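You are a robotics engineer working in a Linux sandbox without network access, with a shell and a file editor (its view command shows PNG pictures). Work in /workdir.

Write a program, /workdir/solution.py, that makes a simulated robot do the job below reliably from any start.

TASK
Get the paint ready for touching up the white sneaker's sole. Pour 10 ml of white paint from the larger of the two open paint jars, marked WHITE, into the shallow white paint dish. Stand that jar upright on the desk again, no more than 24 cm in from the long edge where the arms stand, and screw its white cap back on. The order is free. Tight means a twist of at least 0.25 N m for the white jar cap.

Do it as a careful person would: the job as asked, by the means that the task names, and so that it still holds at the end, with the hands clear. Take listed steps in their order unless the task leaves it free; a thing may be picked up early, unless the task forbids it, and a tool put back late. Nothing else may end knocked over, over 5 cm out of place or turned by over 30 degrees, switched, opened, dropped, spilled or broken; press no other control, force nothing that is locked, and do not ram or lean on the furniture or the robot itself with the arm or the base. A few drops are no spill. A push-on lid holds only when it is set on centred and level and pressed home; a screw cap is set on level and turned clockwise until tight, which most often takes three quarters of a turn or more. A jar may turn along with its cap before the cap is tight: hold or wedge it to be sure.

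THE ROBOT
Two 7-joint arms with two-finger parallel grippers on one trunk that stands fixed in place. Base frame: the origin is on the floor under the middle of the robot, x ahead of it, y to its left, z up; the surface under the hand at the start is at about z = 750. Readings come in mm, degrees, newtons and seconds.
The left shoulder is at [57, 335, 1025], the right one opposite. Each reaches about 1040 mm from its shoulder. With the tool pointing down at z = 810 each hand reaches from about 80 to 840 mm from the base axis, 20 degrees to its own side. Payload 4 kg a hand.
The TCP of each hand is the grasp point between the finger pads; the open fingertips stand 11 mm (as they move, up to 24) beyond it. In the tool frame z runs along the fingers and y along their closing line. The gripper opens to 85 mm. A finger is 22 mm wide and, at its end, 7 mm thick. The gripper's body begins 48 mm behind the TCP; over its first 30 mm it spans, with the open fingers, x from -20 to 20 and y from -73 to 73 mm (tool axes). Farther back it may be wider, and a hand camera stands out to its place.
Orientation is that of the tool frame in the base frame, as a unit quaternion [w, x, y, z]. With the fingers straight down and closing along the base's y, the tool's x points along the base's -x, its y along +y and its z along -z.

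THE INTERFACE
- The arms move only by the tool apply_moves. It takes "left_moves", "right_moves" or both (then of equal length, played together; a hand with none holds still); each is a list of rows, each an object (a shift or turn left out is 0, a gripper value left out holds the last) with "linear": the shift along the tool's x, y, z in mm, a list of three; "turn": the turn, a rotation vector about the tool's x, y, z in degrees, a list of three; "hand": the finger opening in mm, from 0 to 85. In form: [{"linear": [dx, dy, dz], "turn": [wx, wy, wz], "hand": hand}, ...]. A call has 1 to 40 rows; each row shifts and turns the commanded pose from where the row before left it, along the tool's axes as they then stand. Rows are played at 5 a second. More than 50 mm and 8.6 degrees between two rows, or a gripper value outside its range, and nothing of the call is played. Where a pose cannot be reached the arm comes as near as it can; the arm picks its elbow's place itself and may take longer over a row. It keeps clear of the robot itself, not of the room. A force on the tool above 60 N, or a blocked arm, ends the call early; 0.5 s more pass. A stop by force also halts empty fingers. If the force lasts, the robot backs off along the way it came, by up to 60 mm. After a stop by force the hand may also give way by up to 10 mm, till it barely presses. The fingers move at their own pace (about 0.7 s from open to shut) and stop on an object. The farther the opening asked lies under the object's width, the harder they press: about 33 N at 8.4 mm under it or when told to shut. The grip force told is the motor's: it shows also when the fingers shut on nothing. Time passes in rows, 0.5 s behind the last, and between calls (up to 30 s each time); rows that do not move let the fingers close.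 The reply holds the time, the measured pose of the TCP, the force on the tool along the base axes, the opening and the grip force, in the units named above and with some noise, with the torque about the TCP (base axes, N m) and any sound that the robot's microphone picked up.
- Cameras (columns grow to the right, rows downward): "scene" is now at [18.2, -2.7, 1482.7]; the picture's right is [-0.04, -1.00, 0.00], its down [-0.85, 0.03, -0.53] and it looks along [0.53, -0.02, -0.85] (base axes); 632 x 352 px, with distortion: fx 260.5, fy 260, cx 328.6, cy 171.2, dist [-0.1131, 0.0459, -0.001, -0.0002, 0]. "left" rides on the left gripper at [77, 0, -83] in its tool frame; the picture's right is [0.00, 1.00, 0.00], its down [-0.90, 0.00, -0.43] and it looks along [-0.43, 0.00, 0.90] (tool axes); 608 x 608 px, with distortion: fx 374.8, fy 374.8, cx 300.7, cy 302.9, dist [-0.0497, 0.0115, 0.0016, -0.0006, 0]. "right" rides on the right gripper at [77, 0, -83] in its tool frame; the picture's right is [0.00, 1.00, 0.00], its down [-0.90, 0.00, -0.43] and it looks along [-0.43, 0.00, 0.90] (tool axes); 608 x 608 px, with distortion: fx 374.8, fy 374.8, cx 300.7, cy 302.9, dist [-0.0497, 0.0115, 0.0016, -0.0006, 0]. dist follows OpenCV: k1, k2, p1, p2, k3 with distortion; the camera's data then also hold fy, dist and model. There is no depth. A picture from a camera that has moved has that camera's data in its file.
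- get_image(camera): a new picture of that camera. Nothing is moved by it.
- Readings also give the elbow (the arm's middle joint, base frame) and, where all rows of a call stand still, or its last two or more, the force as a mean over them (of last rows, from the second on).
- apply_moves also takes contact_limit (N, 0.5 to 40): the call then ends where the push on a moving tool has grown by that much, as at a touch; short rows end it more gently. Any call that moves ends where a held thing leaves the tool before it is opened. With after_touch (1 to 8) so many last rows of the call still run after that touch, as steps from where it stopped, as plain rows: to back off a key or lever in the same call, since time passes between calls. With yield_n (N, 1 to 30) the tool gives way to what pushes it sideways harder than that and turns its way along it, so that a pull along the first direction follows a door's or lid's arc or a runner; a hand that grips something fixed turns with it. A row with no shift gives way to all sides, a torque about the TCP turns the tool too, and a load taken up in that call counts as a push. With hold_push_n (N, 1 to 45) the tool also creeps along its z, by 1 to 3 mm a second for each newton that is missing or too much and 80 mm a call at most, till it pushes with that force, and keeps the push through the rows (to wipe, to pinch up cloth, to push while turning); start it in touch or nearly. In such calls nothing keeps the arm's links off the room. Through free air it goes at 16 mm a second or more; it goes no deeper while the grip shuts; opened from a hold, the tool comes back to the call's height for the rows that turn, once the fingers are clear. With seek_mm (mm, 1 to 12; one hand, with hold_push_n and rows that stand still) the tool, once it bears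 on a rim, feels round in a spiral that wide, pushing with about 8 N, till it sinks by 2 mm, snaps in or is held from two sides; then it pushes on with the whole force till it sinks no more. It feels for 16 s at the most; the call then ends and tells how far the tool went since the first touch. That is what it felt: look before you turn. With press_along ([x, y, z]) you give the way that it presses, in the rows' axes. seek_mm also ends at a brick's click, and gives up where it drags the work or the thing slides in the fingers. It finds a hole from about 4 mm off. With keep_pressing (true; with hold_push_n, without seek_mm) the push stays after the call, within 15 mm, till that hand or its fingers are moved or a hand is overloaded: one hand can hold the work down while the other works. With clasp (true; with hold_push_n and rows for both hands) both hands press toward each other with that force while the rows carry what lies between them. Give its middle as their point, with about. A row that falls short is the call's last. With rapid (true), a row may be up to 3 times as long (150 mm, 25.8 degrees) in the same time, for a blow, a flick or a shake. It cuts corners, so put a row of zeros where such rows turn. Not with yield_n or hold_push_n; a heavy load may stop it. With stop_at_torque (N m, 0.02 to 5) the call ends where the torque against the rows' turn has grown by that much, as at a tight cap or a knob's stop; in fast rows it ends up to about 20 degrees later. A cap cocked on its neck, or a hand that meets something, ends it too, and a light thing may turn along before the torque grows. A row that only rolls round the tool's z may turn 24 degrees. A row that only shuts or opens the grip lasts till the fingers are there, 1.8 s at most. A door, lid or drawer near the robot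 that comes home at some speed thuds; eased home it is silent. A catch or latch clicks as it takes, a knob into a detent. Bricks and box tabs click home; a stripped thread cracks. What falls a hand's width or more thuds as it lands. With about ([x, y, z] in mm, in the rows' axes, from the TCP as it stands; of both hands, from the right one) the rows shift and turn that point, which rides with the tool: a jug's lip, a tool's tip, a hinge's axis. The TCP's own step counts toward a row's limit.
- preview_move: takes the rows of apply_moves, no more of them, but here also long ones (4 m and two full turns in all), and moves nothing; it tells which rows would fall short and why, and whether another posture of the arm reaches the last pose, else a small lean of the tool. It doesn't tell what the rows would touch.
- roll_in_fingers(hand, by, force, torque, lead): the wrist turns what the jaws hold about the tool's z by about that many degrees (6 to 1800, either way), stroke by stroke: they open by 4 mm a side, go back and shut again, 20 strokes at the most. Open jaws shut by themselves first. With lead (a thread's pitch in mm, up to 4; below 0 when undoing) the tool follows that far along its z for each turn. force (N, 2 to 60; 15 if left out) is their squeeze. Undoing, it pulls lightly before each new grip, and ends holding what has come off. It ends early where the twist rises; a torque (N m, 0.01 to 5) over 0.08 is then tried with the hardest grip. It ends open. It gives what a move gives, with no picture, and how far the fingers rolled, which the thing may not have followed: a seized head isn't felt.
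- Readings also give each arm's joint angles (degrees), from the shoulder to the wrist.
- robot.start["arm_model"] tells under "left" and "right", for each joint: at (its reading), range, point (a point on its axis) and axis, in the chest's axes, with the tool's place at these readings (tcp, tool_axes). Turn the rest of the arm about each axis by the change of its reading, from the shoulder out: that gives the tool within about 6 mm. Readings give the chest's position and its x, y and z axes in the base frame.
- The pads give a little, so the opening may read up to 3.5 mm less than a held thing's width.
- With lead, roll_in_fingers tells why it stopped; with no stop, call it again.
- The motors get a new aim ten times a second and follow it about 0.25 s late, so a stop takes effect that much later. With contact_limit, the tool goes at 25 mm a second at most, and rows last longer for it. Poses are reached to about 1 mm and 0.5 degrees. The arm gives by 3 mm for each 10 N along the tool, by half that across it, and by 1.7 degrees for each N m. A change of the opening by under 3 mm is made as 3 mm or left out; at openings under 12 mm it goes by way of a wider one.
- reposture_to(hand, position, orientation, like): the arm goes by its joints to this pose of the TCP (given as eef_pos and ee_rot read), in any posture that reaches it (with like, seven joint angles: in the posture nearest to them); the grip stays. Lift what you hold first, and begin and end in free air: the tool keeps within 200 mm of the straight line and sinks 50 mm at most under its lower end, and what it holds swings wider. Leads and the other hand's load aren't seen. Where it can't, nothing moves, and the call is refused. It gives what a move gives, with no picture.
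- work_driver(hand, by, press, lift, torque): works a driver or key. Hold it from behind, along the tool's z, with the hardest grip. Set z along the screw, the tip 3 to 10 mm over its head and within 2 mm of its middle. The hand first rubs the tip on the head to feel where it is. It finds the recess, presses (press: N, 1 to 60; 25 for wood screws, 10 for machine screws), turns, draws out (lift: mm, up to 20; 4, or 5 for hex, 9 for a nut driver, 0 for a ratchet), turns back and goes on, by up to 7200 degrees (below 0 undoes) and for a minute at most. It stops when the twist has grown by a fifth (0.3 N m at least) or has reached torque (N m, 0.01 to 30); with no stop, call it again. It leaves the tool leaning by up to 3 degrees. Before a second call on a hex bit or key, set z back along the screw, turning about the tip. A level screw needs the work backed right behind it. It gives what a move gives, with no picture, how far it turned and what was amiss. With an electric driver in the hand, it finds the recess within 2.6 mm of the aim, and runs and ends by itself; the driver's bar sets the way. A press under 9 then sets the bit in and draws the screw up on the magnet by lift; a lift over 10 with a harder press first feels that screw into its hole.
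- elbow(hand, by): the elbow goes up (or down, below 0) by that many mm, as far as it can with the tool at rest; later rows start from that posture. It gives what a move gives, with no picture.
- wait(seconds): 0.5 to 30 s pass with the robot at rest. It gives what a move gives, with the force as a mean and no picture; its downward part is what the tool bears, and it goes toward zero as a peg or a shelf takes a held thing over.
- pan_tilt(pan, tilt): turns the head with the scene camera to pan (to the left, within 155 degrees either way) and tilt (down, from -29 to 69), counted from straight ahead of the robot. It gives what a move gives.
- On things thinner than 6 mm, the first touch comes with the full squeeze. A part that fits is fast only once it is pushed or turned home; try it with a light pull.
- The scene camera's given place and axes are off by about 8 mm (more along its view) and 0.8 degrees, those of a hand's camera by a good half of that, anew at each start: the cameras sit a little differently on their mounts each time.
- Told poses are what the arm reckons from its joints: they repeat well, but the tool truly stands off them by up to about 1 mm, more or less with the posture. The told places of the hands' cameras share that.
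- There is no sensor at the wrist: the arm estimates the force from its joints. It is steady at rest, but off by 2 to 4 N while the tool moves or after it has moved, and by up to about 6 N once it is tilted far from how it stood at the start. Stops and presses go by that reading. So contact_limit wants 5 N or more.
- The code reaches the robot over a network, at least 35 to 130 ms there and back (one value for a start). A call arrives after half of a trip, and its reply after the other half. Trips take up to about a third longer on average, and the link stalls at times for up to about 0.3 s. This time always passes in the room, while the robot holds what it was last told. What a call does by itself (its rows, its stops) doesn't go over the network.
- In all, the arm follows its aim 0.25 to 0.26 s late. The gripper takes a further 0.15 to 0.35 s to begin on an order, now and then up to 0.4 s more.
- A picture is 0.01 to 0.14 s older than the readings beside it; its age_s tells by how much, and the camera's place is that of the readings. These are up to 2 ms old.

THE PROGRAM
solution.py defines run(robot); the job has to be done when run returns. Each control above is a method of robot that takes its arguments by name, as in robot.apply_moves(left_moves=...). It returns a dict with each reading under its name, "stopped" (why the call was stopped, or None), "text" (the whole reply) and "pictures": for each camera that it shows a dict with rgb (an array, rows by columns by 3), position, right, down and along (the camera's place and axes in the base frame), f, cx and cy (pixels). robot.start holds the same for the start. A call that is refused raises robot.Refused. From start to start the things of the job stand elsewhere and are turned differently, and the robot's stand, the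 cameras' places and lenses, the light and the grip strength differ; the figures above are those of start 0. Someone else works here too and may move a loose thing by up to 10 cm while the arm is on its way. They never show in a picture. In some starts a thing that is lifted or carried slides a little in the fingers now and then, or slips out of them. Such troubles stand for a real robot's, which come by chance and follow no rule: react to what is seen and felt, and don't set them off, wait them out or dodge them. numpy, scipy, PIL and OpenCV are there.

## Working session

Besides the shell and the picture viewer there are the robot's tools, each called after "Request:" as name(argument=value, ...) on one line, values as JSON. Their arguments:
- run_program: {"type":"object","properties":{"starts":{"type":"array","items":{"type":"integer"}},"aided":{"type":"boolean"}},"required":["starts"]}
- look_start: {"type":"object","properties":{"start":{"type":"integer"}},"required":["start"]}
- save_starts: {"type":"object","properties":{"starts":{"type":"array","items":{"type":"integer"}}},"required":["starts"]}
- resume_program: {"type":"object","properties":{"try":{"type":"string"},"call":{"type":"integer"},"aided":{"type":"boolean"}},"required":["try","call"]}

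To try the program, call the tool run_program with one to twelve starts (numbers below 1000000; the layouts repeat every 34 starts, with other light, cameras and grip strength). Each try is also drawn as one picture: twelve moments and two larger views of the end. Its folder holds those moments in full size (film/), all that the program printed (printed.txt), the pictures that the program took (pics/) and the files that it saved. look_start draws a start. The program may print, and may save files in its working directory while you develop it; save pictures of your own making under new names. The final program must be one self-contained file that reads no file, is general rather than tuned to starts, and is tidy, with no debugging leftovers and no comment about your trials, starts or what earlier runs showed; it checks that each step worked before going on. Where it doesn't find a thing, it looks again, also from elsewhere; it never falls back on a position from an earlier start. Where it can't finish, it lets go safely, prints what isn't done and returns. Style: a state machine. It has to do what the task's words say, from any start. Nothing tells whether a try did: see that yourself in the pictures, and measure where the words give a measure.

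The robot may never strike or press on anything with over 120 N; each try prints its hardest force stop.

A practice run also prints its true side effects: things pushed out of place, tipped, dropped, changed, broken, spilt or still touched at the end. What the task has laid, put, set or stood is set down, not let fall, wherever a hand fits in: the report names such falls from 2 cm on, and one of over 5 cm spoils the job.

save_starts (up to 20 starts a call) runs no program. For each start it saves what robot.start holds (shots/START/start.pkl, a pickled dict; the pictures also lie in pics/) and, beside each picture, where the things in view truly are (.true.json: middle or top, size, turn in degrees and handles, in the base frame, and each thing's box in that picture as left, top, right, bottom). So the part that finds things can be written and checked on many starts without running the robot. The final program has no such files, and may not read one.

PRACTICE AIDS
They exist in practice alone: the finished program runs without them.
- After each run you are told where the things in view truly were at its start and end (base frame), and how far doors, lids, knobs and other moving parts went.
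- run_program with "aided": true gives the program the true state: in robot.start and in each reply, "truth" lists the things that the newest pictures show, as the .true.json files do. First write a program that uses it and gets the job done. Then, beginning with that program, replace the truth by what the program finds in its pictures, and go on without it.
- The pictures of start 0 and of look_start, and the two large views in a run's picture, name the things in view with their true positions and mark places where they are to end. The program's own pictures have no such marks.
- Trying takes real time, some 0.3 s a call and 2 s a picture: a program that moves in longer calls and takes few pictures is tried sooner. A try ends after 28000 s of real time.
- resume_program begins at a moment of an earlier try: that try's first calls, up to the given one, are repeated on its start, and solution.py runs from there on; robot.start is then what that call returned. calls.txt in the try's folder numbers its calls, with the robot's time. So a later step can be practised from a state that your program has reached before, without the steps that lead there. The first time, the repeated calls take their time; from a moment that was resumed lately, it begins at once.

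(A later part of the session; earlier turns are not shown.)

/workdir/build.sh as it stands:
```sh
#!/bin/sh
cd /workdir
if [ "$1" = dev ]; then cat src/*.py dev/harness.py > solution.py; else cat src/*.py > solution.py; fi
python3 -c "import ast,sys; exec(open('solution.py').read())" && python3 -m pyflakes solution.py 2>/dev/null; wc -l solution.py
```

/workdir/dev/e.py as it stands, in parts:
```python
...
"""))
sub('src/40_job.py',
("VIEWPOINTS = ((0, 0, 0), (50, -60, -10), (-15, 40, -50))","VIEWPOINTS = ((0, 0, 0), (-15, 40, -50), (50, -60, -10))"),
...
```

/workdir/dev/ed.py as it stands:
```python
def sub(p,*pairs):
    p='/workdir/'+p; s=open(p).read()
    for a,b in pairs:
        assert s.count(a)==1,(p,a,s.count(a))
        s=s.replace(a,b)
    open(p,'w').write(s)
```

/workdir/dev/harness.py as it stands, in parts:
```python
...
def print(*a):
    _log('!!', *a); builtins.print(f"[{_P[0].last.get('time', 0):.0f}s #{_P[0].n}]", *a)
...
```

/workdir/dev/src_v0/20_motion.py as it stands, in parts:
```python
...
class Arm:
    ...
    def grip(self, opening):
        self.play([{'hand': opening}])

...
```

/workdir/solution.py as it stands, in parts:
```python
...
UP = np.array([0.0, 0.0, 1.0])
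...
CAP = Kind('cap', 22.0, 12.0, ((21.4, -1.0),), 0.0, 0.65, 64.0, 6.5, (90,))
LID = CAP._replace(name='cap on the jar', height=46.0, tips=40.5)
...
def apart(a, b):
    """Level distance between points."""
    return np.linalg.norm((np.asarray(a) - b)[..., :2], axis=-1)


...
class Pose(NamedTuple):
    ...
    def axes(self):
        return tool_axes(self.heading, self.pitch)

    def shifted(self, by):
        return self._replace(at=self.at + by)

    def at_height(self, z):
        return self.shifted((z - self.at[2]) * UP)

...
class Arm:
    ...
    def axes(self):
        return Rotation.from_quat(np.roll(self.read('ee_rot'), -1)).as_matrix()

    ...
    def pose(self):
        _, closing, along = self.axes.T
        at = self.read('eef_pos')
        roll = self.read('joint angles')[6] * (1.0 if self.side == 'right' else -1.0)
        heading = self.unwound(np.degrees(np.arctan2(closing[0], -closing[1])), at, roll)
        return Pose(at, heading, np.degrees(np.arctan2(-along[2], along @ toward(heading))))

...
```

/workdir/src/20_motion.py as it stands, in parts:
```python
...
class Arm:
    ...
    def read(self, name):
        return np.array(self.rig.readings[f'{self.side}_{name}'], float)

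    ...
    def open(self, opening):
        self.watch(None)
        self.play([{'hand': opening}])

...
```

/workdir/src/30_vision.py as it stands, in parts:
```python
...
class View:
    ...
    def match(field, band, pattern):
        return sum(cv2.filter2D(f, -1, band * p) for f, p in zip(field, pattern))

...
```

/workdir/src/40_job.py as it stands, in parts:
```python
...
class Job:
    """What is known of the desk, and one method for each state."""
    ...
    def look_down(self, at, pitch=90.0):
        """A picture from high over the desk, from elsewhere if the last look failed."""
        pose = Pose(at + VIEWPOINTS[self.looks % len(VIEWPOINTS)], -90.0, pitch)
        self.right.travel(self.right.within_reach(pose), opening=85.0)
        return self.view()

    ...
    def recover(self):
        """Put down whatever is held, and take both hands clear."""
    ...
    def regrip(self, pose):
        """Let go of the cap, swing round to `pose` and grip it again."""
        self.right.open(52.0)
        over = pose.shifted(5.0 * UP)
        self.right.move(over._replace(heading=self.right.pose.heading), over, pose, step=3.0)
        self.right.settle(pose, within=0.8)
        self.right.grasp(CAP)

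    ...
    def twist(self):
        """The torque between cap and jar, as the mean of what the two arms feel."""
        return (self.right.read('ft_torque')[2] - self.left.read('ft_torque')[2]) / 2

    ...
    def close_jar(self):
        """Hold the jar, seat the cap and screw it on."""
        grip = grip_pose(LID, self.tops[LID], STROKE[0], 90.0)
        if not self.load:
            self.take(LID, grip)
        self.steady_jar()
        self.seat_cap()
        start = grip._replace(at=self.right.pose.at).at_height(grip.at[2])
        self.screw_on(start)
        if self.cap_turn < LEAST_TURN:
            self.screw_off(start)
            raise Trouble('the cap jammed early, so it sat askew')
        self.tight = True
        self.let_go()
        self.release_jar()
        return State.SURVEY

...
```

```bash
cd /workdir && cat > dev/t16.py <<'EOF'
import glob,re,numpy as np
c=np.array([np.cos(np.radians(28)),np.sin(np.radians(28))]); f=np.array([np.cos(np.radians(-62)),np.sin(np.radians(-62))])
for p in sorted(glob.glob('/workdir/runs/0[12]*/log.txt')):
    L=open(p).read().split('\n')
    i=[k for k,l in enumerate(L) if l.startswith('== close_jar')]
    if not i: continue
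    i=i[0]
    s=[l for l in L[:i] if l.startswith('   sight jar')]
    k=[k for k in range(i,len(L)) if L[k].startswith('   cap_turn')]
    if not s or not k: continue
    seen=np.array(eval(re.search(r'\[.*?\]',s[-1])[0]))[:2]; err=re.search(r"'err', (\[.*?\])",s[-1])
    R=[np.array(eval(re.search(r'\[.*?\]',l)[0])) for l in L[i:k[0]] if re.match(r'#\d+ \S+ r ',l)]
    d=R[-2][:2]-seen
    after=[np.array(eval(re.search(r'\[.*?\]',l)[0]))[:2] for l in L[k[0]:] if re.match(r'#\d+ \S+ r ',l)]
    print(p.split('/')[-2],'seat-seen closing %.1f along %.1f z %.1f'%(d@c,d@f,R[-2][2]),'seen-true',err and err[1],'free at -118: %.1f %.1f'%tuple(after[0]-seen))
EOF
python3 dev/t16.py | tail -42
```

```text
013_start0 seat-seen closing 0.3 along 0.3 z 813.3 seen-true [0.2, -0.5] free at -118: -0.6 -0.6
013_start12 seat-seen closing -0.4 along 1.7 z 816.0 seen-true [0.5, -0.1] free at -118: -0.5 -1.3
013_start24 seat-seen closing -0.1 along -0.0 z 813.8 seen-true [-0.7, -0.5] free at -118: 0.1 0.2
013_start33 seat-seen closing -0.4 along 0.6 z 813.3 seen-true [0.6, 0.1] free at -118: 0.1 -0.6
014_start3 seat-seen closing 0.0 along -0.4 z 813.9 seen-true [-0.7, 0.5] free at -118: 0.1 0.6
014_start4 seat-seen closing 0.5 along 0.1 z 813.3 seen-true [0.2, 1.0] free at -118: 0.8 0.0
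014_start5 seat-seen closing -1.0 along -0.7 z 815.7 seen-true [0.6, 0.8] free at -118: -1.5 0.1
014_start7 seat-seen closing 0.3 along -0.2 z 814.1 seen-true [0.0, -0.8] free at -118: 0.5 -0.3
014_start8 seat-seen closing -0.5 along -2.3 z 814.3 seen-true [-1.1, -0.2] free at -118: -1.7 1.3
014_start9 seat-seen closing 0.6 along -0.5 z 814.1 seen-true [-1.2, -0.6] free at -118: 0.2 0.7
019_start4 seat-seen closing -0.1 along -0.3 z 814.1 seen-true [-0.8, -0.1] free at -118: 0.3 0.2
020_start10 seat-seen closing 0.2 along -0.7 z 813.8 seen-true [1.0, -0.3] free at -118: 0.5 0.9
020_start4 seat-seen closing 0.6 along -0.3 z 814.1 seen-true [-0.7, -0.2] free at -118: 0.1 -0.5
021_start205 seat-seen closing 0.3 along 0.4 z 813.8 seen-true None free at -118: 0.6 -0.1
021_start206 seat-seen closing -0.3 along -0.5 z 815.7 seen-true None free at -118: -0.2 0.4
021_start210 seat-seen closing 0.8 along -0.0 z 813.6 seen-true None free at -118: -0.2 0.1
021_start215 seat-seen closing -0.6 along 0.8 z 813.7 seen-true None free at -118: 0.4 -0.5
021_start217 seat-seen closing 0.0 along 0.0 z 815.4 seen-true None free at -118: 0.5 -0.2
021_start218 seat-seen closing -0.4 along 0.9 z 813.7 seen-true None free at -118: 0.1 -0.4
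021_start219 seat-seen closing 0.5 along -0.4 z 813.1 seen-true None free at -118: 0.0 0.6
021_start220 seat-seen closing 1.3 along 1.2 z 814.4 seen-true None free at -118: 0.9 -0.8
025_start237 seat-seen closing 0.8 along 0.2 z 814.3 seen-true [-0.3, -0.3] free at -118: -0.2 0.1
025_start247 seat-seen closing -2.4 along -1.3 z 815.2 seen-true [-1.2, 0.0] free at -118: -1.9 -0.3
```

```bash
cd /workdir/dev && python3 - <<'EOF'
from ed import sub
sub('src/40_job.py',
 ('''        start = grip._replace(at=self.right.pose.at).at_height(grip.at[2])
''','''        # The seated cap shows where the neck is only across the pads: along them it can slide.
        closing = grip.axes[:, 1]
        start = grip.shifted(closing * (closing @ (self.right.pose.at - grip.at)))
        if apart(start.at, self.right.pose.at) > 2.0:
            self.regrip(start)
'''))
EOF
cd /workdir && ./build.sh && cp solution.py dev/solution_032.py && cat > dev/exp_cap.py <<'EOF'


def run(robot):
    job = Job(robot)
    R, L = job.right, job.left
    call = job.rig.call
    def logged(control, **a):
        s = call(control, **a)
        if 'hold_push_n' in a or 'contact_limit' in a or 'right_moves' in a and a['right_moves'][-1] == {}:
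            print(','.join(k for k in a if 'moves' not in k), 'R', np.round(R.pose.at, 1), round(R.pose.heading), 'w', R.opening, 'F', R.read('ft_force'), 'twist %.2f' % job.twist(), 'L', np.round(L.pose.at, 1), (s or '')[:12])
        return s
    job.rig.call = logged
    job.tops[LID] = np.array([279.2, 173.5, 796.0])
    job.load, job.pitch = CAP, 90.0
    job.inside = R.axes.T @ (job.tops[LID] + 14.0 * UP - R.pose.at) * (1, 0, 1)
    print(job.inside)
    try:
        print(job.close_jar(), job.cap_turn)
    except Trouble as t:
        print(t); job.recover()
    job.look_down(np.array([300.0, 200.0, 1010.0]))
EOF
cat src/*.py dev/exp_cap.py > solution.py
```

```text
1199 solution.py
```

Request:
resume_program(try="030_start411", call=269, aided=false)

```text
start 411: the program ran to its end; ended at 431 s after 45 calls; force stops 0; side effects: none; picture: runs/032_start411/film.png
truly, at the start (base frame, mm): white paint jar middle [358.0, 2.0, 771.0], turned -121.0 degrees; white paint dish middle [370.0, -387.0, 764.0], turned -76.0 degrees; bare desk edge top [330.0, -125.0, 750.0], turned 180.0 degrees; red paint brush middle [484.0, -482.0, 838.0], turned 179.0 degrees; yellow paint brush middle [484.0, -469.0, 837.0], turned -178.0 degrees; yellow jar cap middle [484.0, 96.0, 789.0], turned -90.0 degrees; brush pot middle [505.0, -475.0, 800.0], turned 180.0 degrees; white jar cap middle [330.0, 80.0, 756.0], turned 180.0 degrees; yellow paint jar middle [484.0, 96.0, 771.0], turned -90.0 degrees; brown sneaker middle [629.0, -585.0, 801.0], turned -176.0 degrees; red jar cap middle [547.0, 116.0, 789.0], turned -90.0 degrees; black jar cap middle [486.0, 172.0, 789.0], turned -90.0 degrees; folded cleaning cloth middle [555.0,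 -40.0, 753.0], its own corners [[617.0, 30.0, 751.0], [610.0, 30.0, 753.0], [611.0, 26.0, 754.0], [615.0, 23.0, 756.0]], 27% lying open; open wax tin middle [590.0, -445.0, 760.0], turned 180.0 degrees; wax dauber middle [492.0, -392.0, 785.0], turned 180.0 degrees; red paint jar middle [547.0, 116.0, 771.0], turned -90.0 degrees
truly, at the end (base frame, mm): white paint jar middle [279.0, 171.0, 771.0], turned 74.0 degrees; bare desk edge top [330.0, -125.0, 750.0], turned 180.0 degrees; white jar cap middle [279.0, 171.0, 789.0], turned -90.0 degrees; small spray bottle trigger middle [557.0, 535.0, 930.0], turned to -0.0 degrees (shut 0.0, open 20.0); small spray bottle middle [530.0, 520.0, 862.0], turned -150.0 degrees; black jar cap middle [486.0, 172.0, 789.0], turned -90.0 degrees; yellow jar cap middle [484.0, 96.0, 789.0], turned -90.0 degrees; black paint jar middle [486.0, 172.0, 771.0], turned -90.0 degrees; yellow paint jar middle [484.0, 96.0, 771.0], turned -90.0 degrees; water bottle middle [530.0, 670.0, 856.0], turned 180.0 degrees; sponge middle [520.0, 380.0, 766.0]; red jar cap middle [547.0, 116.0, 789.0], turned -90.0 degrees; red paint jar middle [547.0, 116.0, 771.0], turned -90.0 degrees; green jar cap middle [610.0, 128.0, 789.0], turned -90.0 degrees; left desk drawer middle [309.0, 435.0, 633.0], slid to 0.0 (shut 0.0, open 220.0); shoe brush middle [630.0, 400.0, 767.0], turned -175.0 degrees
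truly, parts that move: left desk drawer slides from 0 (shut) to 220 (open) mm: 0 at the start, 0 to 0 on the way, 0 at the end; middle desk drawer slides from 0 (shut) to 220 (open) mm: 0 at the start, 0 to 0 on the way, 0 at the end; kitchen scale tare button slides from 0 (shut) to 2 (open) mm: -0 at the start, -0 to -0 on the way, -0 at the end; spare caps drawer slides from 0 (shut) to 120 (open) mm: 0 at the start, 0 to 0 on the way, 0 at the end; eyelets drawer slides from 0 (shut) to 120 (open) mm: 0 at the start, 0 to 0 on the way, 0 at the end; right desk drawer slides from 0 (shut) to 220 (open) mm: 0 at the start, 0 to 0 on the way, 0 at the end; chalk drawer slides from 0 (shut) to 120 (open) mm: 0 at the start, 0 to 0 on the way, 0 at the end; small spray bottle trigger turns from 0 (shut) to 20 (open) degrees: -0 at the start, -0 to -0 on the way, -0 at the end
[ 0.6348913  -0.         16.20254322]
contact_limit R [278.3 173.5 826.2] -62 w 44.1 F [ 0.8 -0.5  1.1] twist 0.01 L [279.3 186.1 772.7] 
contact_limit R [279.5 174.2 819.8] -62 w 44.1 F [-1.3 -1.6  1.9] twist 0.08 L [278.8 186.5 772.2] stopped in r
hold_push_n,seek_mm R [278.7 170.8 813.5] -62 w 44.1 F [-0.4  1.1  0.1] twist 0.05 L [279.  186.  772.2] stopped in r
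hold_push_n,stop_at_torque R [279.  172.8 812.1] -118 w 44.1 F [ 0.2 -3.4  3.4] twist 0.11 L [278.8 186.4 772.1] 
hold_push_n,stop_at_torque R [278.9 172.5 812.2] -118 w 43.5 F [-0.8 -0.5  5. ] twist 0.12 L [278.9 186.2 772.1] 
hold_push_n,stop_at_torque R [279.  172.6 811.5] -118 w 42.8 F [-0.4 -1.7  2.7] twist 0.18 L [278.9 186.2 772.1] 
hold_push_n,stop_at_torque R [279.1 172.9 811.2] -118 w 43.5 F [-0.7 -0.3  4.9] twist 0.13 L [278.9 186.3 772.1] 
hold_push_n,stop_at_torque R [278.4 172.6 811.6] -105 w 44.1 F [-1.1 -1.7  1. ] twist -0.02 L [278.8 186.1 772.3] stopped in r
 R [277.8 172.8 812.8] -65 w 42.8 F [-1.9 -1.4  2.7] twist 0.55 L [279.  186.2 772.3] 
State.SURVEY 269.24028903727833
```

```bash
cd /workdir && ./build.sh && cmp solution.py dev/solution_032.py && awk 'length>100' solution.py | wc -l && cd dev && python3 mock.py 0.01 | grep -c Done
```

```text
1199 solution.py
0
34
```

Request:
run_program(starts=[513,514,517,519,528,531,533,535,537,539,541,543], aided=false)

```text
start 513: the program ran to its end; ended at 362 s after 256 calls; force stops 0; side effects: none; picture: runs/033_start513/film.png
truly, at the start (base frame, mm): white paint jar middle [358.0, 2.0, 771.0], turned -121.0 degrees; white paint dish middle [370.0, -387.0, 764.0], turned -76.0 degrees; bare desk edge top [330.0, -125.0, 750.0], turned 180.0 degrees; red paint brush middle [484.0, -482.0, 838.0], turned 179.0 degrees; yellow paint brush middle [484.0, -469.0, 837.0], turned -178.0 degrees; brush pot middle [505.0, -475.0, 800.0], turned 180.0 degrees; wax dauber middle [492.0, -392.0, 785.0], turned 180.0 degrees; open wax tin middle [590.0, -445.0, 760.0], turned 180.0 degrees; brown sneaker middle [629.0, -585.0, 801.0], turned -176.0 degrees; rinsing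 cup middle [496.0, -313.0, 793.0], turned 180.0 degrees; yellow jar cap middle [484.0, 96.0, 789.0], turned -90.0 degrees; stained rag middle [724.0, -408.0, 759.0], its own corners [[777.0, -475.0, 753.0], [714.0, -490.0, 751.0], [638.0, -364.0, 751.0], [740.0, -364.0, 754.0]], 67% lying open; white jar cap middle [330.0, 80.0, 756.0], turned 180.0 degrees; grey insole middle [682.0, -327.0, 752.0], turned 3.0 degrees; yellow paint jar middle [484.0, 96.0, 771.0], turned -90.0 degrees; red jar cap middle [547.0, 116.0, 789.0], turned -90.0 degrees
truly, at the end (base frame, mm): white paint jar middle [280.0, 171.0, 771.0], turned 84.0 degrees; white paint dish middle [370.0, -387.0, 764.0], turned -75.0 degrees; bare desk edge top [330.0, -125.0, 750.0], turned 180.0 degrees; white jar cap middle [280.0, 171.0, 789.0], turned -97.0 degrees; black jar cap middle [486.0, 172.0, 789.0], turned -90.0 degrees; small spray bottle middle [530.0, 520.0, 862.0], turned -150.0 degrees; black paint jar middle [486.0, 172.0, 771.0], turned -90.0 degrees; yellow jar cap middle [484.0, 96.0, 789.0], turned -90.0 degrees; yellow paint jar middle [484.0, 96.0, 771.0], turned -90.0 degrees; red jar cap middle [547.0, 116.0, 789.0], turned -90.0 degrees; red paint jar middle [547.0, 116.0, 771.0], turned -90.0 degrees; sponge middle [520.0, 380.0, 766.0]; water bottle middle [530.0, 670.0, 856.0], turned 180.0 degrees; green jar cap middle [610.0, 128.0, 789.0], turned -90.0 degrees; green paint jar middle [610.0, 128.0, 771.0], turned -90.0 degrees; left desk drawer middle [309.0, 435.0, 633.0], slid to 0.0 (shut 0.0, open 220.0)
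truly, parts that move: left desk drawer slides from 0 (shut) to 220 (open) mm: 0 at the start, 0 to 0 on the way, 0 at the end; middle desk drawer slides from 0 (shut) to 220 (open) mm: 0 at the start, 0 to 0 on the way, 0 at the end; right desk drawer slides from 0 (shut) to 220 (open) mm: 0 at the start, 0 to 0 on the way, 0 at the end; kitchen scale tare button slides from 0 (shut) to 2 (open) mm: -0 at the start, -0 to -0 on the way, -0 at the end; eyelets drawer slides from 0 (shut) to 120 (open) mm: 0 at the start, 0 to 0 on the way, 0 at the end; chalk drawer slides from 0 (shut) to 120 (open) mm: 0 at the start, 0 to 0 on the way, 0 at the end
Done: 12 g of paint are in the dish, and the jar is shut tight.

start 514: the program ran to its end; ended at 385 s after 253 calls; force stops 0; side effects: none; picture: runs/033_start514/film.png
truly, at the start (base frame, mm): white paint jar middle [404.0, -134.0, 771.0], turned 157.0 degrees; white paint dish middle [299.0, -184.0, 764.0], turned 117.0 degrees; bare desk edge top [330.0, -125.0, 750.0], turned 180.0 degrees; yellow jar cap middle [484.0, 96.0, 789.0], turned -90.0 degrees; yellow paint brush middle [484.0, -469.0, 837.0], turned -178.0 degrees; red paint brush middle [484.0, -482.0, 838.0], turned 179.0 degrees; white jar cap middle [330.0, 80.0, 756.0], turned 180.0 degrees; rinsing cup middle [496.0, -313.0, 793.0], turned 180.0 degrees; yellow paint jar middle [484.0, 96.0, 771.0], turned -90.0 degrees; black jar cap middle [486.0, 172.0, 789.0], turned -90.0 degrees; red jar cap middle [547.0, 116.0, 789.0], turned -90.0 degrees; wax dauber middle [492.0, -392.0, 785.0], turned 180.0 degrees; black paint jar middle [486.0, 172.0, 771.0], turned -90.0 degrees; brush pot middle [505.0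, -475.0, 800.0], turned 180.0 degrees; red paint jar middle [547.0, 116.0, 771.0], turned -90.0 degrees; folded cleaning cloth middle [555.0, -40.0, 753.0], its own corners [[617.0, 30.0, 751.0], [610.0, 30.0, 753.0], [611.0, 26.0, 754.0], [615.0, 23.0, 756.0]], 27% lying open
truly, at the end (base frame, mm): white paint jar middle [273.0, 173.0, 771.0], turned -41.0 degrees; white paint dish middle [298.0, -183.0, 764.0], turned 117.0 degrees; bare desk edge top [330.0, -125.0, 750.0], turned 180.0 degrees; white jar cap middle [273.0, 173.0, 789.0], turned -94.0 degrees; black jar cap middle [486.0, 172.0, 789.0], turned -90.0 degrees; small spray bottle middle [530.0, 520.0, 862.0], turned -150.0 degrees; black paint jar middle [486.0, 172.0, 771.0], turned -90.0 degrees; yellow jar cap middle [484.0, 96.0, 789.0], turned -90.0 degrees; yellow paint jar middle [484.0, 96.0, 771.0], turned -90.0 degrees; red jar cap middle [547.0, 116.0, 789.0], turned -90.0 degrees; red paint jar middle [547.0, 116.0, 771.0], turned -90.0 degrees; sponge middle [520.0, 380.0, 766.0]; water bottle middle [530.0, 670.0, 856.0], turned 180.0 degrees; green jar cap middle [610.0, 128.0, 789.0], turned -90.0 degrees; green paint jar middle [610.0, 128.0, 771.0], turned -90.0 degrees; left desk drawer middle [309.0, 435.0, 633.0], slid to 0.0 (shut 0.0, open 220.0)
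truly, parts that move: left desk drawer slides from 0 (shut) to 220 (open) mm: 0 at the start, 0 to 0 on the way, 0 at the end; middle desk drawer slides from 0 (shut) to 220 (open) mm: 0 at the start, 0 to 0 on the way, 0 at the end; kitchen scale tare button slides from 0 (shut) to 2 (open) mm: -0 at the start, -0 to -0 on the way, -0 at the end; spare caps drawer slides from 0 (shut) to 120 (open) mm: 0 at the start, 0 to 0 on the way, 0 at the end; eyelets drawer slides from 0 (shut) to 120 (open) mm: 0 at the start, 0 to 0 on the way, 0 at the end; right desk drawer slides from 0 (shut) to 220 (open) mm: 0 at the start, 0 to 0 on the way, 0 at the end; chalk drawer slides from 0 (shut) to 120 (open) mm: 0 at the start, 0 to 0 on the way, 0 at the end; wedges drawer slides from 0 (shut) to 120 (open) mm: 0 at the start, 0 to 0 on the way, 0 at the end
Done: 13 g of paint are in the dish, and the jar is shut tight.

start 517: the program ran to its end; ended at 1577 s after 1330 calls; force stops 0; side effects: jar white tipped; spilled 13 ml or g; paint dish was pushed out of place; something was spilt; picture: runs/033_start517/film.png
truly, at the start (base frame, mm): white paint jar middle [333.0, -102.0, 771.0], turned -37.0 degrees; white paint dish middle [259.0, -291.0, 764.0], turned -117.0 degrees; bare desk edge top [330.0, -75.0, 750.0], turned -180.0 degrees; red paint brush middle [485.0, -432.0, 838.0], turned 179.0 degrees; yellow paint brush middle [484.0, -419.0, 837.0], turned -178.0 degrees; yellow jar cap middle [484.0, 146.0, 789.0], turned -90.0 degrees; brush pot middle [505.0, -425.0, 800.0], turned 180.0 degrees; white jar cap middle [330.0, 130.0, 756.0], turned -180.0 degrees; yellow paint jar middle [484.0, 146.0, 771.0], turned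 -90.0 degrees; folded cleaning cloth middle [555.0, 10.0, 753.0], its own corners [[617.0, 80.0, 751.0], [610.0, 81.0, 753.0], [611.0, 77.0, 754.0], [615.0, 73.0, 756.0]], 27% lying open; wax dauber middle [492.0, -342.0, 785.0], turned -180.0 degrees; red jar cap middle [547.0, 166.0, 789.0], turned -90.0 degrees; black jar cap middle [486.0, 222.0, 789.0], turned -90.0 degrees; rinsing cup middle [496.0, -263.0, 793.0], turned 180.0 degrees; red paint jar middle [547.0, 166.0, 771.0], turned -90.0 degrees; open wax tin middle [590.0, -395.0, 760.0], turned 180.0 degrees
truly, at the end (base frame, mm): white paint jar middle [461.0, -670.0, 770.0], turned -6.0 degrees; white paint dish middle [588.0, -703.0, 782.0], turned 151.0 degrees; bare desk edge top [330.0, -75.0, 750.0], turned -180.0 degrees; yellow jar cap middle [484.0, 146.0, 789.0], turned -90.0 degrees; black jar cap middle [486.0, 222.0, 789.0], turned -90.0 degrees; yellow paint jar middle [484.0, 146.0, 771.0], turned -90.0 degrees; red jar cap middle [547.0, 166.0, 789.0], turned -90.0 degrees; black paint jar middle [486.0, 222.0, 771.0], turned -90.0 degrees; white jar cap middle [330.0, 130.0, 756.0], turned -180.0 degrees; red paint jar middle [547.0, 166.0, 771.0], turned -90.0 degrees; small spray bottle middle [530.0, 570.0, 862.0], turned -150.0 degrees; green jar cap middle [610.0, 178.0, 789.0], turned -90.0 degrees; green paint jar middle [610.0, 178.0, 771.0], turned -90.0 degrees; sponge middle [520.0, 430.0, 766.0]; folded cleaning cloth middle [555.0, 10.0, 753.0], its own corners [[617.0, 80.0, 751.0], [610.0, 81.0, 753.0], [611.0, 77.0, 754.0], [615.0, 73.0, 756.0]], 27% lying open; mixing cup middle [685.0, 188.0, 773.0], turned 180.0 degrees
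truly, parts that move: left desk drawer slides from 0 (shut) to 220 (open) mm: 0 at the start, 0 to 0 on the way, 0 at the end; middle desk drawer slides from 0 (shut) to 220 (open) mm: 0 at the start, 0 to 0 on the way, 0 at the end; kitchen scale tare button slides from 0 (shut) to 2 (open) mm: -0 at the start, -0 to -0 on the way, -0 at the end; spare caps drawer slides from 0 (shut) to 120 (open) mm: 0 at the start, 0 to 0 on the way, 0 at the end; eyelets drawer slides from 0 (shut) to 120 (open) mm: 0 at the start, 0 to 0 on the way, 0 at the end; erasers drawer slides from 0 (shut) to 120 (open) mm: 0 at the start, 0 to 0 on the way, 0 at the end; right desk drawer slides from 0 (shut) to 220 (open) mm: 0 at the start, 0 to 0 on the way, 0 at the end; chalk drawer slides from 0 (shut) to 120 (open) mm: 0 at the start, 0 to 0 on the way, 0 at the end
DISH_TO_SCALE: the dish slipped in the fingers
DISH_TO_SCALE: the dish is not where it was seen
POUR: the jar slipped in the fingers
POUR: the jar slipped in the fingers
POUR: the jar slipped in the fingers
POUR: the jar slipped in the fingers
SURVEY: not found: jar
SURVEY: not found: jar
SURVEY: not found: jar
SURVEY: not found: jar
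SURVEY: not found: jar
SURVEY: not found: jar
SURVEY: not found: jar
SURVEY: not found: jar
SURVEY: not found: jar
SURVEY: not found: jar
SURVEY: not found: jar
SURVEY: not found: jar
SURVEY: not found: jar
SURVEY: not found: jar
SURVEY: not found: jar
SURVEY: not found: jar
SURVEY: not found: jar
SURVEY: not found: jar
SURVEY: not found: jar
SURVEY: not found: jar
SURVEY: not found: jar
SURVEY: not found: jar
SURVEY: not found: jar
SURVEY: not found: jar
SURVEY: not found: jar
SURVEY: not found: jar
SURVEY: not found: jar
SURVEY: not found: jar
SURVEY: not found: jar
SURVEY: not found: jar
SURVEY: not found: jar
SURVEY: not found: jar
SURVEY: not found: jar
SURVEY: not found: jar
SURVEY: not found: jar
SURVEY: not found: jar
SURVEY: not found: jar
SURVEY: not found: jar
SURVEY: not found: jar
SURVEY: not found: jar
SURVEY: not found: jar
SURVEY: not found: jar
SURVEY: not found: jar
SURVEY: not found: jar
SURVEY: not found: jar
SURVEY: not found: jar
SURVEY: not found: jar
SURVEY: not found: jar
SURVEY: not found: jar
SURVEY: not found: jar
SURVEY: not found: jar
SURVEY: not found: jar
SURVEY: not found: jar
SURVEY: not found: jar
SURVEY: not found: jar
SURVEY: not found: jar
SURVEY: not found: jar
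Not done: pouring 10 ml of paint into the dish; putting the dish back; screwing the cap on tight; seeing the shut jar stand near the edge

start 519: the program ran to its end; ended at 545 s after 381 calls; force stops 0; side effects: none; picture: runs/033_start519/film.png
truly, at the start (base frame, mm): white paint jar middle [231.0, -27.0, 771.0], turned -177.0 degrees; white paint dish middle [261.0, -249.0, 764.0], turned -87.0 degrees; bare desk edge top [330.0, -125.0, 750.0], turned -180.0 degrees; red paint brush middle [485.0, -482.0, 838.0], turned 179.0 degrees; yellow paint brush middle [484.0, -469.0, 837.0], turned -178.0 degrees; yellow jar cap middle [484.0, 96.0, 789.0], turned -90.0 degrees; white jar cap middle [330.0, 80.0, 756.0], turned -180.0 degrees; yellow paint jar middle [484.0, 96.0, 771.0], turned -90.0 degrees; black jar cap middle [486.0, 172.0, 789.0], turned -90.0 degrees; red jar cap middle [547.0, 116.0, 789.0], turned -90.0 degrees; brush pot middle [505.0, -475.0, 800.0], turned 180.0 degrees; black paint jar middle [486.0, 172.0, 771.0], turned -90.0 degrees; wax dauber middle [492.0, -392.0, 785.0], turned -180.0 degrees; red paint jar middle [547.0, 116.0, 771.0], turned -90.0 degrees; rinsing cup middle [496.0, -313.0, 793.0], turned 180.0 degrees; folded cleaning cloth middle [555.0, -40.0, 753.0], its own corners [[617.0, 30.0, 751.0], [610.0, 31.0, 753.0], [611.0, 27.0, 754.0], [615.0, 23.0, 756.0]], 27% lying open
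truly, at the end (base frame, mm): white paint jar middle [278.0, 169.0, 771.0], turned 164.0 degrees; white paint dish middle [260.0, -249.0, 764.0], turned -99.0 degrees; bare desk edge top [330.0, -125.0, 750.0], turned -180.0 degrees; white jar cap middle [278.0, 169.0, 789.0], turned -83.0 degrees; black jar cap middle [486.0, 172.0, 789.0], turned -90.0 degrees; small spray bottle middle [530.0, 520.0, 862.0], turned -150.0 degrees; black paint jar middle [486.0, 172.0, 771.0], turned -90.0 degrees; yellow jar cap middle [484.0, 96.0, 789.0], turned -90.0 degrees; yellow paint jar middle [484.0, 96.0, 771.0], turned -90.0 degrees; red jar cap middle [547.0, 116.0, 789.0], turned -90.0 degrees; sponge middle [520.0, 380.0, 766.0]; red paint jar middle [547.0, 116.0, 771.0], turned -90.0 degrees; water bottle middle [530.0, 670.0, 856.0], turned -180.0 degrees; green jar cap middle [610.0, 128.0, 789.0], turned -90.0 degrees; green paint jar middle [610.0, 128.0, 771.0], turned -90.0 degrees; left desk drawer middle [309.0, 435.0, 633.0], slid to 0.0 (shut 0.0, open 220.0)
truly, parts that move: left desk drawer slides from 0 (shut) to 220 (open) mm: 0 at the start, 0 to 0 on the way, 0 at the end; middle desk drawer slides from 0 (shut) to 220 (open) mm: 0 at the start, 0 to 0 on the way, 0 at the end; kitchen scale tare button slides from 0 (shut) to 2 (open) mm: -0 at the start, -0 to -0 on the way, -0 at the end; eyelets drawer slides from 0 (shut) to 120 (open) mm: 0 at the start, 0 to 0 on the way, 0 at the end; right desk drawer slides from 0 (shut) to 220 (open) mm: 0 at the start, 0 to 0 on the way, 0 at the end; chalk drawer slides from 0 (shut) to 120 (open) mm: 0 at the start, 0 to 0 on the way, 0 at the end
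POUR: the jar slipped in the fingers
STAND_JAR: the jar slipped in the fingers
DISH_HOME: the dish slipped in the fingers
DISH_HOME: the dish slipped in the fingers
Done: 13 g of paint are in the dish, and the jar is shut tight.

start 528: the program ran to its end; ended at 385 s after 263 calls; force stops 0; side effects: none; picture: runs/033_start528/film.png
truly, at the start (base frame, mm): white paint jar middle [330.0, -141.0, 771.0], turned -129.0 degrees; white paint dish middle [390.0, -259.0, 764.0], turned -165.0 degrees; bare desk edge top [330.0, -125.0, 750.0], turned -180.0 degrees; red paint brush middle [485.0, -482.0, 838.0], turned 179.0 degrees; yellow paint brush middle [484.0, -469.0, 837.0], turned -178.0 degrees; yellow jar cap middle [484.0, 96.0, 789.0], turned -90.0 degrees; white jar cap middle [330.0, 80.0, 756.0], turned -180.0 degrees; brush pot middle [505.0, -475.0, 800.0], turned 180.0 degrees; yellow paint jar middle [484.0, 96.0, 771.0], turned -90.0 degrees; wax dauber middle [492.0, -392.0, 785.0], turned -180.0 degrees; folded cleaning cloth middle [555.0, -40.0, 753.0], its own corners [[617.0, 30.0, 751.0], [610.0, 31.0, 753.0], [611.0, 27.0, 754.0], [615.0, 23.0, 756.0]], 27% lying open; red jar cap middle [547.0, 116.0, 789.0], turned -90.0 degrees; black jar cap middle [486.0, 172.0, 789.0], turned -90.0 degrees; red paint jar middle [547.0, 116.0, 771.0], turned -90.0 degrees; black paint jar middle [486.0, 172.0, 771.0], turned -90.0 degrees; open wax tin middle [590.0, -445.0, 760.0], turned 180.0 degrees
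truly, at the end (base frame, mm): white paint jar middle [269.0, 169.0, 771.0], turned -137.0 degrees; white paint dish middle [388.0, -259.0, 764.0], turned -167.0 degrees; bare desk edge top [330.0, -125.0, 750.0], turned -180.0 degrees; white jar cap middle [269.0, 169.0, 789.0], turned -100.0 degrees; black jar cap middle [486.0, 172.0, 789.0], turned -90.0 degrees; small spray bottle middle [530.0, 520.0, 862.0], turned -150.0 degrees; black paint jar middle [486.0, 172.0, 771.0], turned -90.0 degrees; yellow jar cap middle [484.0, 96.0, 789.0], turned -90.0 degrees; yellow paint jar middle [484.0, 96.0, 771.0], turned -90.0 degrees; red jar cap middle [547.0, 116.0, 789.0], turned -90.0 degrees; sponge middle [520.0, 380.0, 766.0]; red paint jar middle [547.0, 116.0, 771.0], turned -90.0 degrees; water bottle middle [530.0, 670.0, 856.0], turned -180.0 degrees; green jar cap middle [610.0, 128.0, 789.0], turned -90.0 degrees; green paint jar middle [610.0, 128.0, 771.0], turned -90.0 degrees; left desk drawer middle [309.0, 435.0, 633.0], slid to 0.0 (shut 0.0, open 220.0)
truly, parts that move: left desk drawer slides from 0 (shut) to 220 (open) mm: 0 at the start, 0 to 0 on the way, 0 at the end; middle desk drawer slides from 0 (shut) to 220 (open) mm: 0 at the start, 0 to 0 on the way, 0 at the end; kitchen scale tare button slides from 0 (shut) to 2 (open) mm: -0 at the start, -0 to -0 on the way, -0 at the end; eyelets drawer slides from 0 (shut) to 120 (open) mm: 0 at the start, 0 to 0 on the way, 0 at the end; spare caps drawer slides from 0 (shut) to 120 (open) mm: 0 at the start, 0 to 0 on the way, 0 at the end; chalk drawer slides from 0 (shut) to 120 (open) mm: 0 at the start, 0 to 0 on the way, 0 at the end
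Done: 12 g of paint are in the dish, and the jar is shut tight.

start 531: the program ran to its end; ended at 428 s after 294 calls; force stops 0; side effects: none; picture: runs/033_start531/film.png
truly, at the start (base frame, mm): white paint jar middle [430.0, 49.0, 771.0], turned -4.0 degrees; white paint dish middle [386.0, -224.0, 764.0], turned -80.0 degrees; bare desk edge top [330.0, 25.0, 750.0], turned 180.0 degrees; yellow paint brush middle [484.0, -319.0, 837.0], turned -178.0 degrees; red paint brush middle [484.0, -332.0, 838.0], turned 179.0 degrees; brush pot middle [505.0, -325.0, 800.0], turned 180.0 degrees; wax dauber middle [492.0, -242.0, 785.0], turned 180.0 degrees; rinsing cup middle [496.0, -163.0, 793.0], turned 180.0 degrees; open wax tin middle [590.0, -295.0, 760.0], turned 180.0 degrees; yellow jar cap middle [484.0, 246.0, 789.0], turned -90.0 degrees; grey insole middle [682.0, -177.0, 752.0], turned 3.0 degrees; stained rag middle [724.0, -258.0, 759.0], its own corners [[777.0, -325.0, 753.0], [714.0, -340.0, 751.0], [638.0, -214.0, 751.0], [740.0, -214.0, 754.0]], 67% lying open; brown sneaker middle [629.0, -435.0, 801.0], turned -176.0 degrees; red jar cap middle [547.0, 266.0, 789.0], turned -90.0 degrees; yellow paint jar middle [484.0, 246.0, 771.0], turned -90.0 degrees; black jar cap middle [486.0, 322.0, 789.0], turned -90.0 degrees
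truly, at the end (base frame, mm): white paint jar middle [319.0, 69.0, 771.0], turned 164.0 degrees; white paint dish middle [325.0, -230.0, 764.0], turned -77.0 degrees; bare desk edge top [330.0, 25.0, 750.0], turned 180.0 degrees; yellow jar cap middle [484.0, 246.0, 789.0], turned -90.0 degrees; black jar cap middle [486.0, 322.0, 789.0], turned -90.0 degrees; yellow paint jar middle [484.0, 246.0, 771.0], turned -90.0 degrees; white jar cap middle [319.0, 69.0, 789.0], turned -86.0 degrees; black paint jar middle [486.0, 322.0, 771.0], turned -90.0 degrees; red jar cap middle [547.0, 266.0, 789.0], turned -90.0 degrees; red paint jar middle [547.0, 266.0, 771.0], turned -90.0 degrees; sponge middle [520.0, 530.0, 766.0]; small spray bottle middle [530.0, 670.0, 862.0], turned -150.0 degrees; green jar cap middle [610.0, 278.0, 789.0], turned -90.0 degrees; folded cleaning cloth middle [555.0, 110.0, 753.0], its own corners [[617.0, 180.0, 751.0], [610.0, 180.0, 753.0], [611.0, 176.0, 754.0], [615.0, 173.0, 756.0]], 27% lying open; green paint jar middle [610.0, 278.0, 771.0], turned -90.0 degrees; shoe brush middle [630.0, 550.0, 767.0], turned -175.0 degrees
truly, parts that move: small spray bottle trigger turns from 0 (shut) to 20 (open) degrees: -0 at the start, -0 to -0 on the way, -0 at the end; middle desk drawer slides from 0 (shut) to 220 (open) mm: 0 at the start, 0 to 0 on the way, 0 at the end; kitchen scale tare button slides from 0 (shut) to 2 (open) mm: -0 at the start, -0 to -0 on the way, -0 at the end; spare caps drawer slides from 0 (shut) to 120 (open) mm: 0 at the start, 0 to 0 on the way, 0 at the end; wedges drawer slides from 0 (shut) to 120 (open) mm: 0 at the start, 0 to 0 on the way, 0 at the end; eyelets drawer slides from 0 (shut) to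 120 (open) mm: 0 at the start, 0 to 0 on the way, 0 at the end; right desk drawer slides from 0 (shut) to 220 (open) mm: 0 at the start, 0 to 0 on the way, 0 at the end; chalk drawer slides from 0 (shut) to 120 (open) mm: 0 at the start, 0 to 0 on the way, 0 at the end
DISH_TO_SCALE: the dish is not where it was seen
Done: 12 g of paint are in the dish, and the jar is shut tight.

start 533: the program ran to its end; ended at 625 s after 448 calls; force stops 0; side effects: none; picture: runs/033_start533/film.png
truly, at the start (base frame, mm): white paint jar middle [222.0, 21.0, 771.0], turned -79.0 degrees; white paint dish middle [255.0, -161.0, 764.0], turned 71.0 degrees; bare desk edge top [330.0, -125.0, 750.0], turned 180.0 degrees; red jar cap middle [547.0, 116.0, 789.0], turned -90.0 degrees; yellow jar cap middle [484.0, 96.0, 789.0], turned -90.0 degrees; black jar cap middle [486.0, 172.0, 789.0], turned -90.0 degrees; green jar cap middle [610.0, 128.0, 789.0], turned -90.0 degrees; red paint jar middle [547.0, 116.0, 771.0], turned -90.0 degrees; yellow paint jar middle [484.0, 96.0, 771.0], turned -90.0 degrees; black paint jar middle [486.0, 172.0, 771.0], turned -90.0 degrees; green paint jar middle [610.0, 128.0, 771.0], turned -90.0 degrees; mixing cup middle [685.0, 138.0, 773.0], turned 180.0 degrees; folded cleaning cloth middle [555.0, -40.0, 753.0], its own corners [[617.0, 30.0, 751.0], [610.0, 30.0, 753.0], [611.0, 26.0, 754.0], [615.0, 23.0, 756.0]], 27% lying open; left sunflower sneaker middle [690.0, 250.0, 801.0], turned -172.0 degrees; white jar cap middle [330.0, 80.0, 756.0], turned 180.0 degrees; rinsing cup middle [496.0, -313.0, 793.0], turned 180.0 degrees
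truly, at the end (base frame, mm): white paint jar middle [278.0, 170.0, 771.0], turned -113.0 degrees; white paint dish middle [257.0, -159.0, 764.0], turned 103.0 degrees; bare desk edge top [330.0, -125.0, 750.0], turned 180.0 degrees; white jar cap middle [278.0, 170.0, 789.0], turned -107.0 degrees; black jar cap middle [486.0, 172.0, 789.0], turned -90.0 degrees; small spray bottle middle [530.0, 520.0, 862.0], turned -150.0 degrees; black paint jar middle [486.0, 172.0, 771.0], turned -90.0 degrees; yellow jar cap middle [484.0, 96.0, 789.0], turned -90.0 degrees; yellow paint jar middle [484.0, 96.0, 771.0], turned -90.0 degrees; red jar cap middle [547.0, 116.0, 789.0], turned -90.0 degrees; red paint jar middle [547.0, 116.0, 771.0], turned -90.0 degrees; sponge middle [520.0, 380.0, 766.0]; water bottle middle [530.0, 670.0, 856.0], turned 180.0 degrees; green jar cap middle [610.0, 128.0, 789.0], turned -90.0 degrees; green paint jar middle [610.0, 128.0, 771.0], turned -90.0 degrees; left desk drawer middle [309.0, 435.0, 633.0], slid to 0.0 (shut 0.0, open 220.0)
truly, parts that move: left desk drawer slides from 0 (shut) to 220 (open) mm: 0 at the start, 0 to 0 on the way, 0 at the end; middle desk drawer slides from 0 (shut) to 220 (open) mm: 0 at the start, 0 to 0 on the way, 0 at the end; kitchen scale tare button slides from 0 (shut) to 2 (open) mm: -0 at the start, -0 to -0 on the way, -0 at the end; eyelets drawer slides from 0 (shut) to 120 (open) mm: 0 at the start, 0 to 0 on the way, 0 at the end; right desk drawer slides from 0 (shut) to 220 (open) mm: 0 at the start, 0 to 0 on the way, 0 at the end; chalk drawer slides from 0 (shut) to 120 (open) mm: 0 at the start, 0 to 0 on the way, 0 at the end
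DISH_TO_SCALE: the dish slipped in the fingers
DISH_TO_SCALE: the dish slipped in the fingers
POUR: the jar slipped in the fingers
POUR: the jar slipped in the fingers
POUR: the jar slipped in the fingers
FETCH_CAP: the cap slipped in the fingers
Done: 12 g of paint are in the dish, and the jar is shut tight.

start 535: the program ran to its end; ended at 362 s after 253 calls; force stops 0; side effects: none; picture: runs/033_start535/film.png
truly, at the start (base frame, mm): white paint jar middle [231.0, -183.0, 771.0], turned -176.0 degrees; white paint dish middle [313.0, -152.0, 764.0], turned -20.0 degrees; bare desk edge top [330.0, -125.0, 750.0], turned -180.0 degrees; red paint brush middle [485.0, -482.0, 838.0], turned 179.0 degrees; yellow paint brush middle [484.0, -469.0, 837.0], turned -178.0 degrees; brush pot middle [505.0, -475.0, 800.0], turned 180.0 degrees; yellow jar cap middle [484.0, 96.0, 789.0], turned -90.0 degrees; red jar cap middle [547.0, 116.0, 789.0], turned -90.0 degrees; green jar cap middle [610.0, 128.0, 789.0], turned -90.0 degrees; folded cleaning cloth middle [555.0, -40.0, 753.0], its own corners [[617.0, 30.0, 751.0], [610.0, 31.0, 753.0], [611.0, 27.0, 754.0], [615.0, 23.0, 756.0]], 27% lying open; yellow paint jar middle [484.0, 96.0, 771.0], turned -90.0 degrees; wax dauber middle [492.0, -392.0, 785.0], turned -180.0 degrees; red paint jar middle [547.0, 116.0, 771.0], turned -90.0 degrees; black jar cap middle [486.0, 172.0, 789.0], turned -90.0 degrees; green paint jar middle [610.0, 128.0, 771.0], turned -90.0 degrees; rinsing cup middle [496.0, -313.0, 793.0], turned 180.0 degrees
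truly, at the end (base frame, mm): white paint jar middle [274.0, 168.0, 771.0], turned 125.0 degrees; white paint dish middle [314.0, -153.0, 764.0], turned -20.0 degrees; bare desk edge top [330.0, -125.0, 750.0], turned -180.0 degrees; white jar cap middle [274.0, 168.0, 789.0], turned -92.0 degrees; small spray bottle trigger middle [557.0, 535.0, 930.0], turned to -0.0 degrees (shut 0.0, open 20.0); black jar cap middle [486.0, 172.0, 789.0], turned -90.0 degrees; small spray bottle middle [530.0, 520.0, 862.0], turned -150.0 degrees; black paint jar middle [486.0, 172.0, 771.0], turned -90.0 degrees; yellow jar cap middle [484.0, 96.0, 789.0], turned -90.0 degrees; yellow paint jar middle [484.0, 96.0, 771.0], turned -90.0 degrees; red jar cap middle [547.0, 116.0, 789.0], turned -90.0 degrees; red paint jar middle [547.0, 116.0, 771.0], turned -90.0 degrees; sponge middle [520.0, 380.0, 766.0]; water bottle middle [530.0, 670.0, 856.0], turned -180.0 degrees; green jar cap middle [610.0, 128.0, 789.0], turned -90.0 degrees; green paint jar middle [610.0, 128.0, 771.0], turned -90.0 degrees
truly, parts that move: left desk drawer slides from 0 (shut) to 220 (open) mm: 0 at the start, 0 to 0 on the way, 0 at the end; middle desk drawer slides from 0 (shut) to 220 (open) mm: 0 at the start, 0 to 0 on the way, 0 at the end; small spray bottle trigger turns from 0 (shut) to 20 (open) degrees: -0 at the start, -0 to -0 on the way, -0 at the end; kitchen scale tare button slides from 0 (shut) to 2 (open) mm: -0 at the start, -0 to -0 on the way, -0 at the end; right desk drawer slides from 0 (shut) to 220 (open) mm: 0 at the start, 0 to 0 on the way, 0 at the end; spare caps drawer slides from 0 (shut) to 120 (open) mm: 0 at the start, 0 to 0 on the way, 0 at the end;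 eyelets drawer slides from 0 (shut) to 120 (open) mm: 0 at the start, 0 to 0 on the way, 0 at the end; chalk drawer slides from 0 (shut) to 120 (open) mm: 0 at the start, 0 to 0 on the way, 0 at the end
Done: 13 g of paint are in the dish, and the jar is shut tight.

start 537: the program ran to its end; ended at 416 s after 299 calls; force stops 0; side effects: none; picture: runs/033_start537/film.png
truly, at the start (base frame, mm): white paint jar middle [256.0, 172.0, 771.0], turned 58.0 degrees; white paint dish middle [250.0, -92.0, 764.0], turned -55.0 degrees; bare desk edge top [330.0, -25.0, 750.0], turned -180.0 degrees; black jar cap middle [486.0, 272.0, 789.0], turned -90.0 degrees; black paint jar middle [486.0, 272.0, 771.0], turned -90.0 degrees; yellow jar cap middle [484.0, 196.0, 789.0], turned -90.0 degrees; rinsing cup middle [496.0, -213.0, 793.0], turned 180.0 degrees; red jar cap middle [547.0, 216.0, 789.0], turned -90.0 degrees; small spray bottle trigger middle [557.0, 635.0, 930.0], turned to -0.0 degrees (shut 0.0, open 20.0); yellow paint jar middle [484.0, 196.0, 771.0], turned -90.0 degrees; sponge middle [520.0, 480.0, 766.0]; red paint jar middle [547.0, 216.0, 771.0], turned -90.0 degrees; green jar cap middle [610.0, 228.0, 789.0], turned -90.0 degrees; folded cleaning cloth middle [555.0, 60.0, 753.0], its own corners [[617.0, 130.0, 751.0], [610.0, 131.0, 753.0], [611.0, 127.0, 754.0], [615.0, 123.0, 756.0]], 27% lying open; white jar cap middle [330.0, 180.0, 756.0], turned -180.0 degrees; small spray bottle middle [530.0, 620.0, 862.0], turned -150.0 degrees
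truly, at the end (base frame, mm): white paint jar middle [313.0, 69.0, 771.0], turned 44.0 degrees; white paint dish middle [273.0, -144.0, 764.0], turned -51.0 degrees; bare desk edge top [330.0, -25.0, 750.0], turned -180.0 degrees; yellow jar cap middle [484.0, 196.0, 789.0], turned -90.0 degrees; black jar cap middle [486.0, 272.0, 789.0], turned -90.0 degrees; yellow paint jar middle [484.0, 196.0, 771.0], turned -90.0 degrees; white jar cap middle [313.0, 69.0, 789.0], turned -92.0 degrees; black paint jar middle [486.0, 272.0, 771.0], turned -90.0 degrees; red jar cap middle [547.0, 216.0, 789.0], turned -90.0 degrees; small spray bottle trigger middle [557.0, 635.0, 930.0], turned to -0.0 degrees (shut 0.0, open 20.0); small spray bottle middle [530.0, 620.0, 862.0], turned -150.0 degrees; red paint jar middle [547.0, 216.0, 771.0], turned -90.0 degrees; sponge middle [520.0, 480.0, 766.0]; green jar cap middle [610.0, 228.0, 789.0], turned -90.0 degrees; green paint jar middle [610.0, 228.0, 771.0], turned -90.0 degrees; folded cleaning cloth middle [555.0, 60.0, 753.0], its own corners [[617.0, 130.0, 751.0], [610.0, 131.0, 753.0], [611.0, 127.0, 754.0], [615.0, 123.0, 756.0]], 27% lying open
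truly, parts that move: small spray bottle trigger turns from 0 (shut) to 20 (open) degrees: -0 at the start, -0 to -0 on the way, -0 at the end; left desk drawer slides from 0 (shut) to 220 (open) mm: 0 at the start, 0 to 0 on the way, 0 at the end; middle desk drawer slides from 0 (shut) to 220 (open) mm: 0 at the start, 0 to 0 on the way, 0 at the end; kitchen scale tare button slides from 0 (shut) to 2 (open) mm: -0 at the start, -0 to -0 on the way, -0 at the end; spare caps drawer slides from 0 (shut) to 120 (open) mm: 0 at the start, 0 to 0 on the way, 0 at the end; wedges drawer slides from 0 (shut) to 120 (open) mm: 0 at the start, 0 to 0 on the way, 0 at the end; eyelets drawer slides from 0 (shut) to 120 (open) mm: 0 at the start, 0 to 0 on the way, 0 at the end; right desk drawer slides from 0 (shut) to 220 (open) mm: 0 at the start, 0 to 0 on the way, 0 at the end
DISH_TO_SCALE: the dish is not where it was seen
Done: 13 g of paint are in the dish, and the jar is shut tight.

start 539: the program ran to its end; ended at 406 s after 282 calls; force stops 0; side effects: none; picture: runs/033_start539/film.png
truly, at the start (base frame, mm): white paint jar middle [421.0, 48.0, 771.0], turned -76.0 degrees; white paint dish middle [266.0, -154.0, 764.0], turned -12.0 degrees; bare desk edge top [330.0, -125.0, 750.0], turned 180.0 degrees; black jar cap middle [486.0, 172.0, 789.0], turned -90.0 degrees; red jar cap middle [547.0, 116.0, 789.0], turned -90.0 degrees; yellow jar cap middle [484.0, 96.0, 789.0], turned -90.0 degrees; green jar cap middle [610.0, 128.0, 789.0], turned -90.0 degrees; black paint jar middle [486.0, 172.0, 771.0], turned -90.0 degrees; red paint jar middle [547.0, 116.0, 771.0], turned -90.0 degrees; yellow paint jar middle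 [484.0, 96.0, 771.0], turned -90.0 degrees; green paint jar middle [610.0, 128.0, 771.0], turned -90.0 degrees; yellow paint brush middle [484.0, -469.0, 837.0], turned -178.0 degrees; mixing cup middle [685.0, 138.0, 773.0], turned 180.0 degrees; red paint brush middle [484.0, -482.0, 838.0], turned 179.0 degrees; rinsing cup middle [496.0, -313.0, 793.0], turned 180.0 degrees; left sunflower sneaker middle [690.0, 250.0, 801.0], turned -172.0 degrees
truly, at the end (base frame, mm): white paint jar middle [272.0, 171.0, 771.0], turned 74.0 degrees; white paint dish middle [265.0, -153.0, 764.0], turned -12.0 degrees; bare desk edge top [330.0, -125.0, 750.0], turned 180.0 degrees; white jar cap middle [272.0, 171.0, 789.0], turned -107.0 degrees; black jar cap middle [486.0, 172.0, 789.0], turned -90.0 degrees; small spray bottle middle [530.0, 520.0, 862.0], turned -150.0 degrees; black paint jar middle [486.0, 172.0, 771.0], turned -90.0 degrees; yellow jar cap middle [484.0, 96.0, 789.0], turned -90.0 degrees; yellow paint jar middle [484.0, 96.0, 771.0], turned -90.0 degrees; red jar cap middle [547.0, 116.0, 789.0], turned -90.0 degrees; red paint jar middle [547.0, 116.0, 771.0], turned -90.0 degrees; sponge middle [520.0, 380.0, 766.0]; water bottle middle [530.0, 670.0, 856.0], turned 180.0 degrees; green jar cap middle [610.0, 128.0, 789.0], turned -90.0 degrees; green paint jar middle [610.0, 128.0, 771.0], turned -90.0 degrees; left desk drawer middle [309.0, 435.0, 633.0], slid to 0.0 (shut 0.0, open 220.0)
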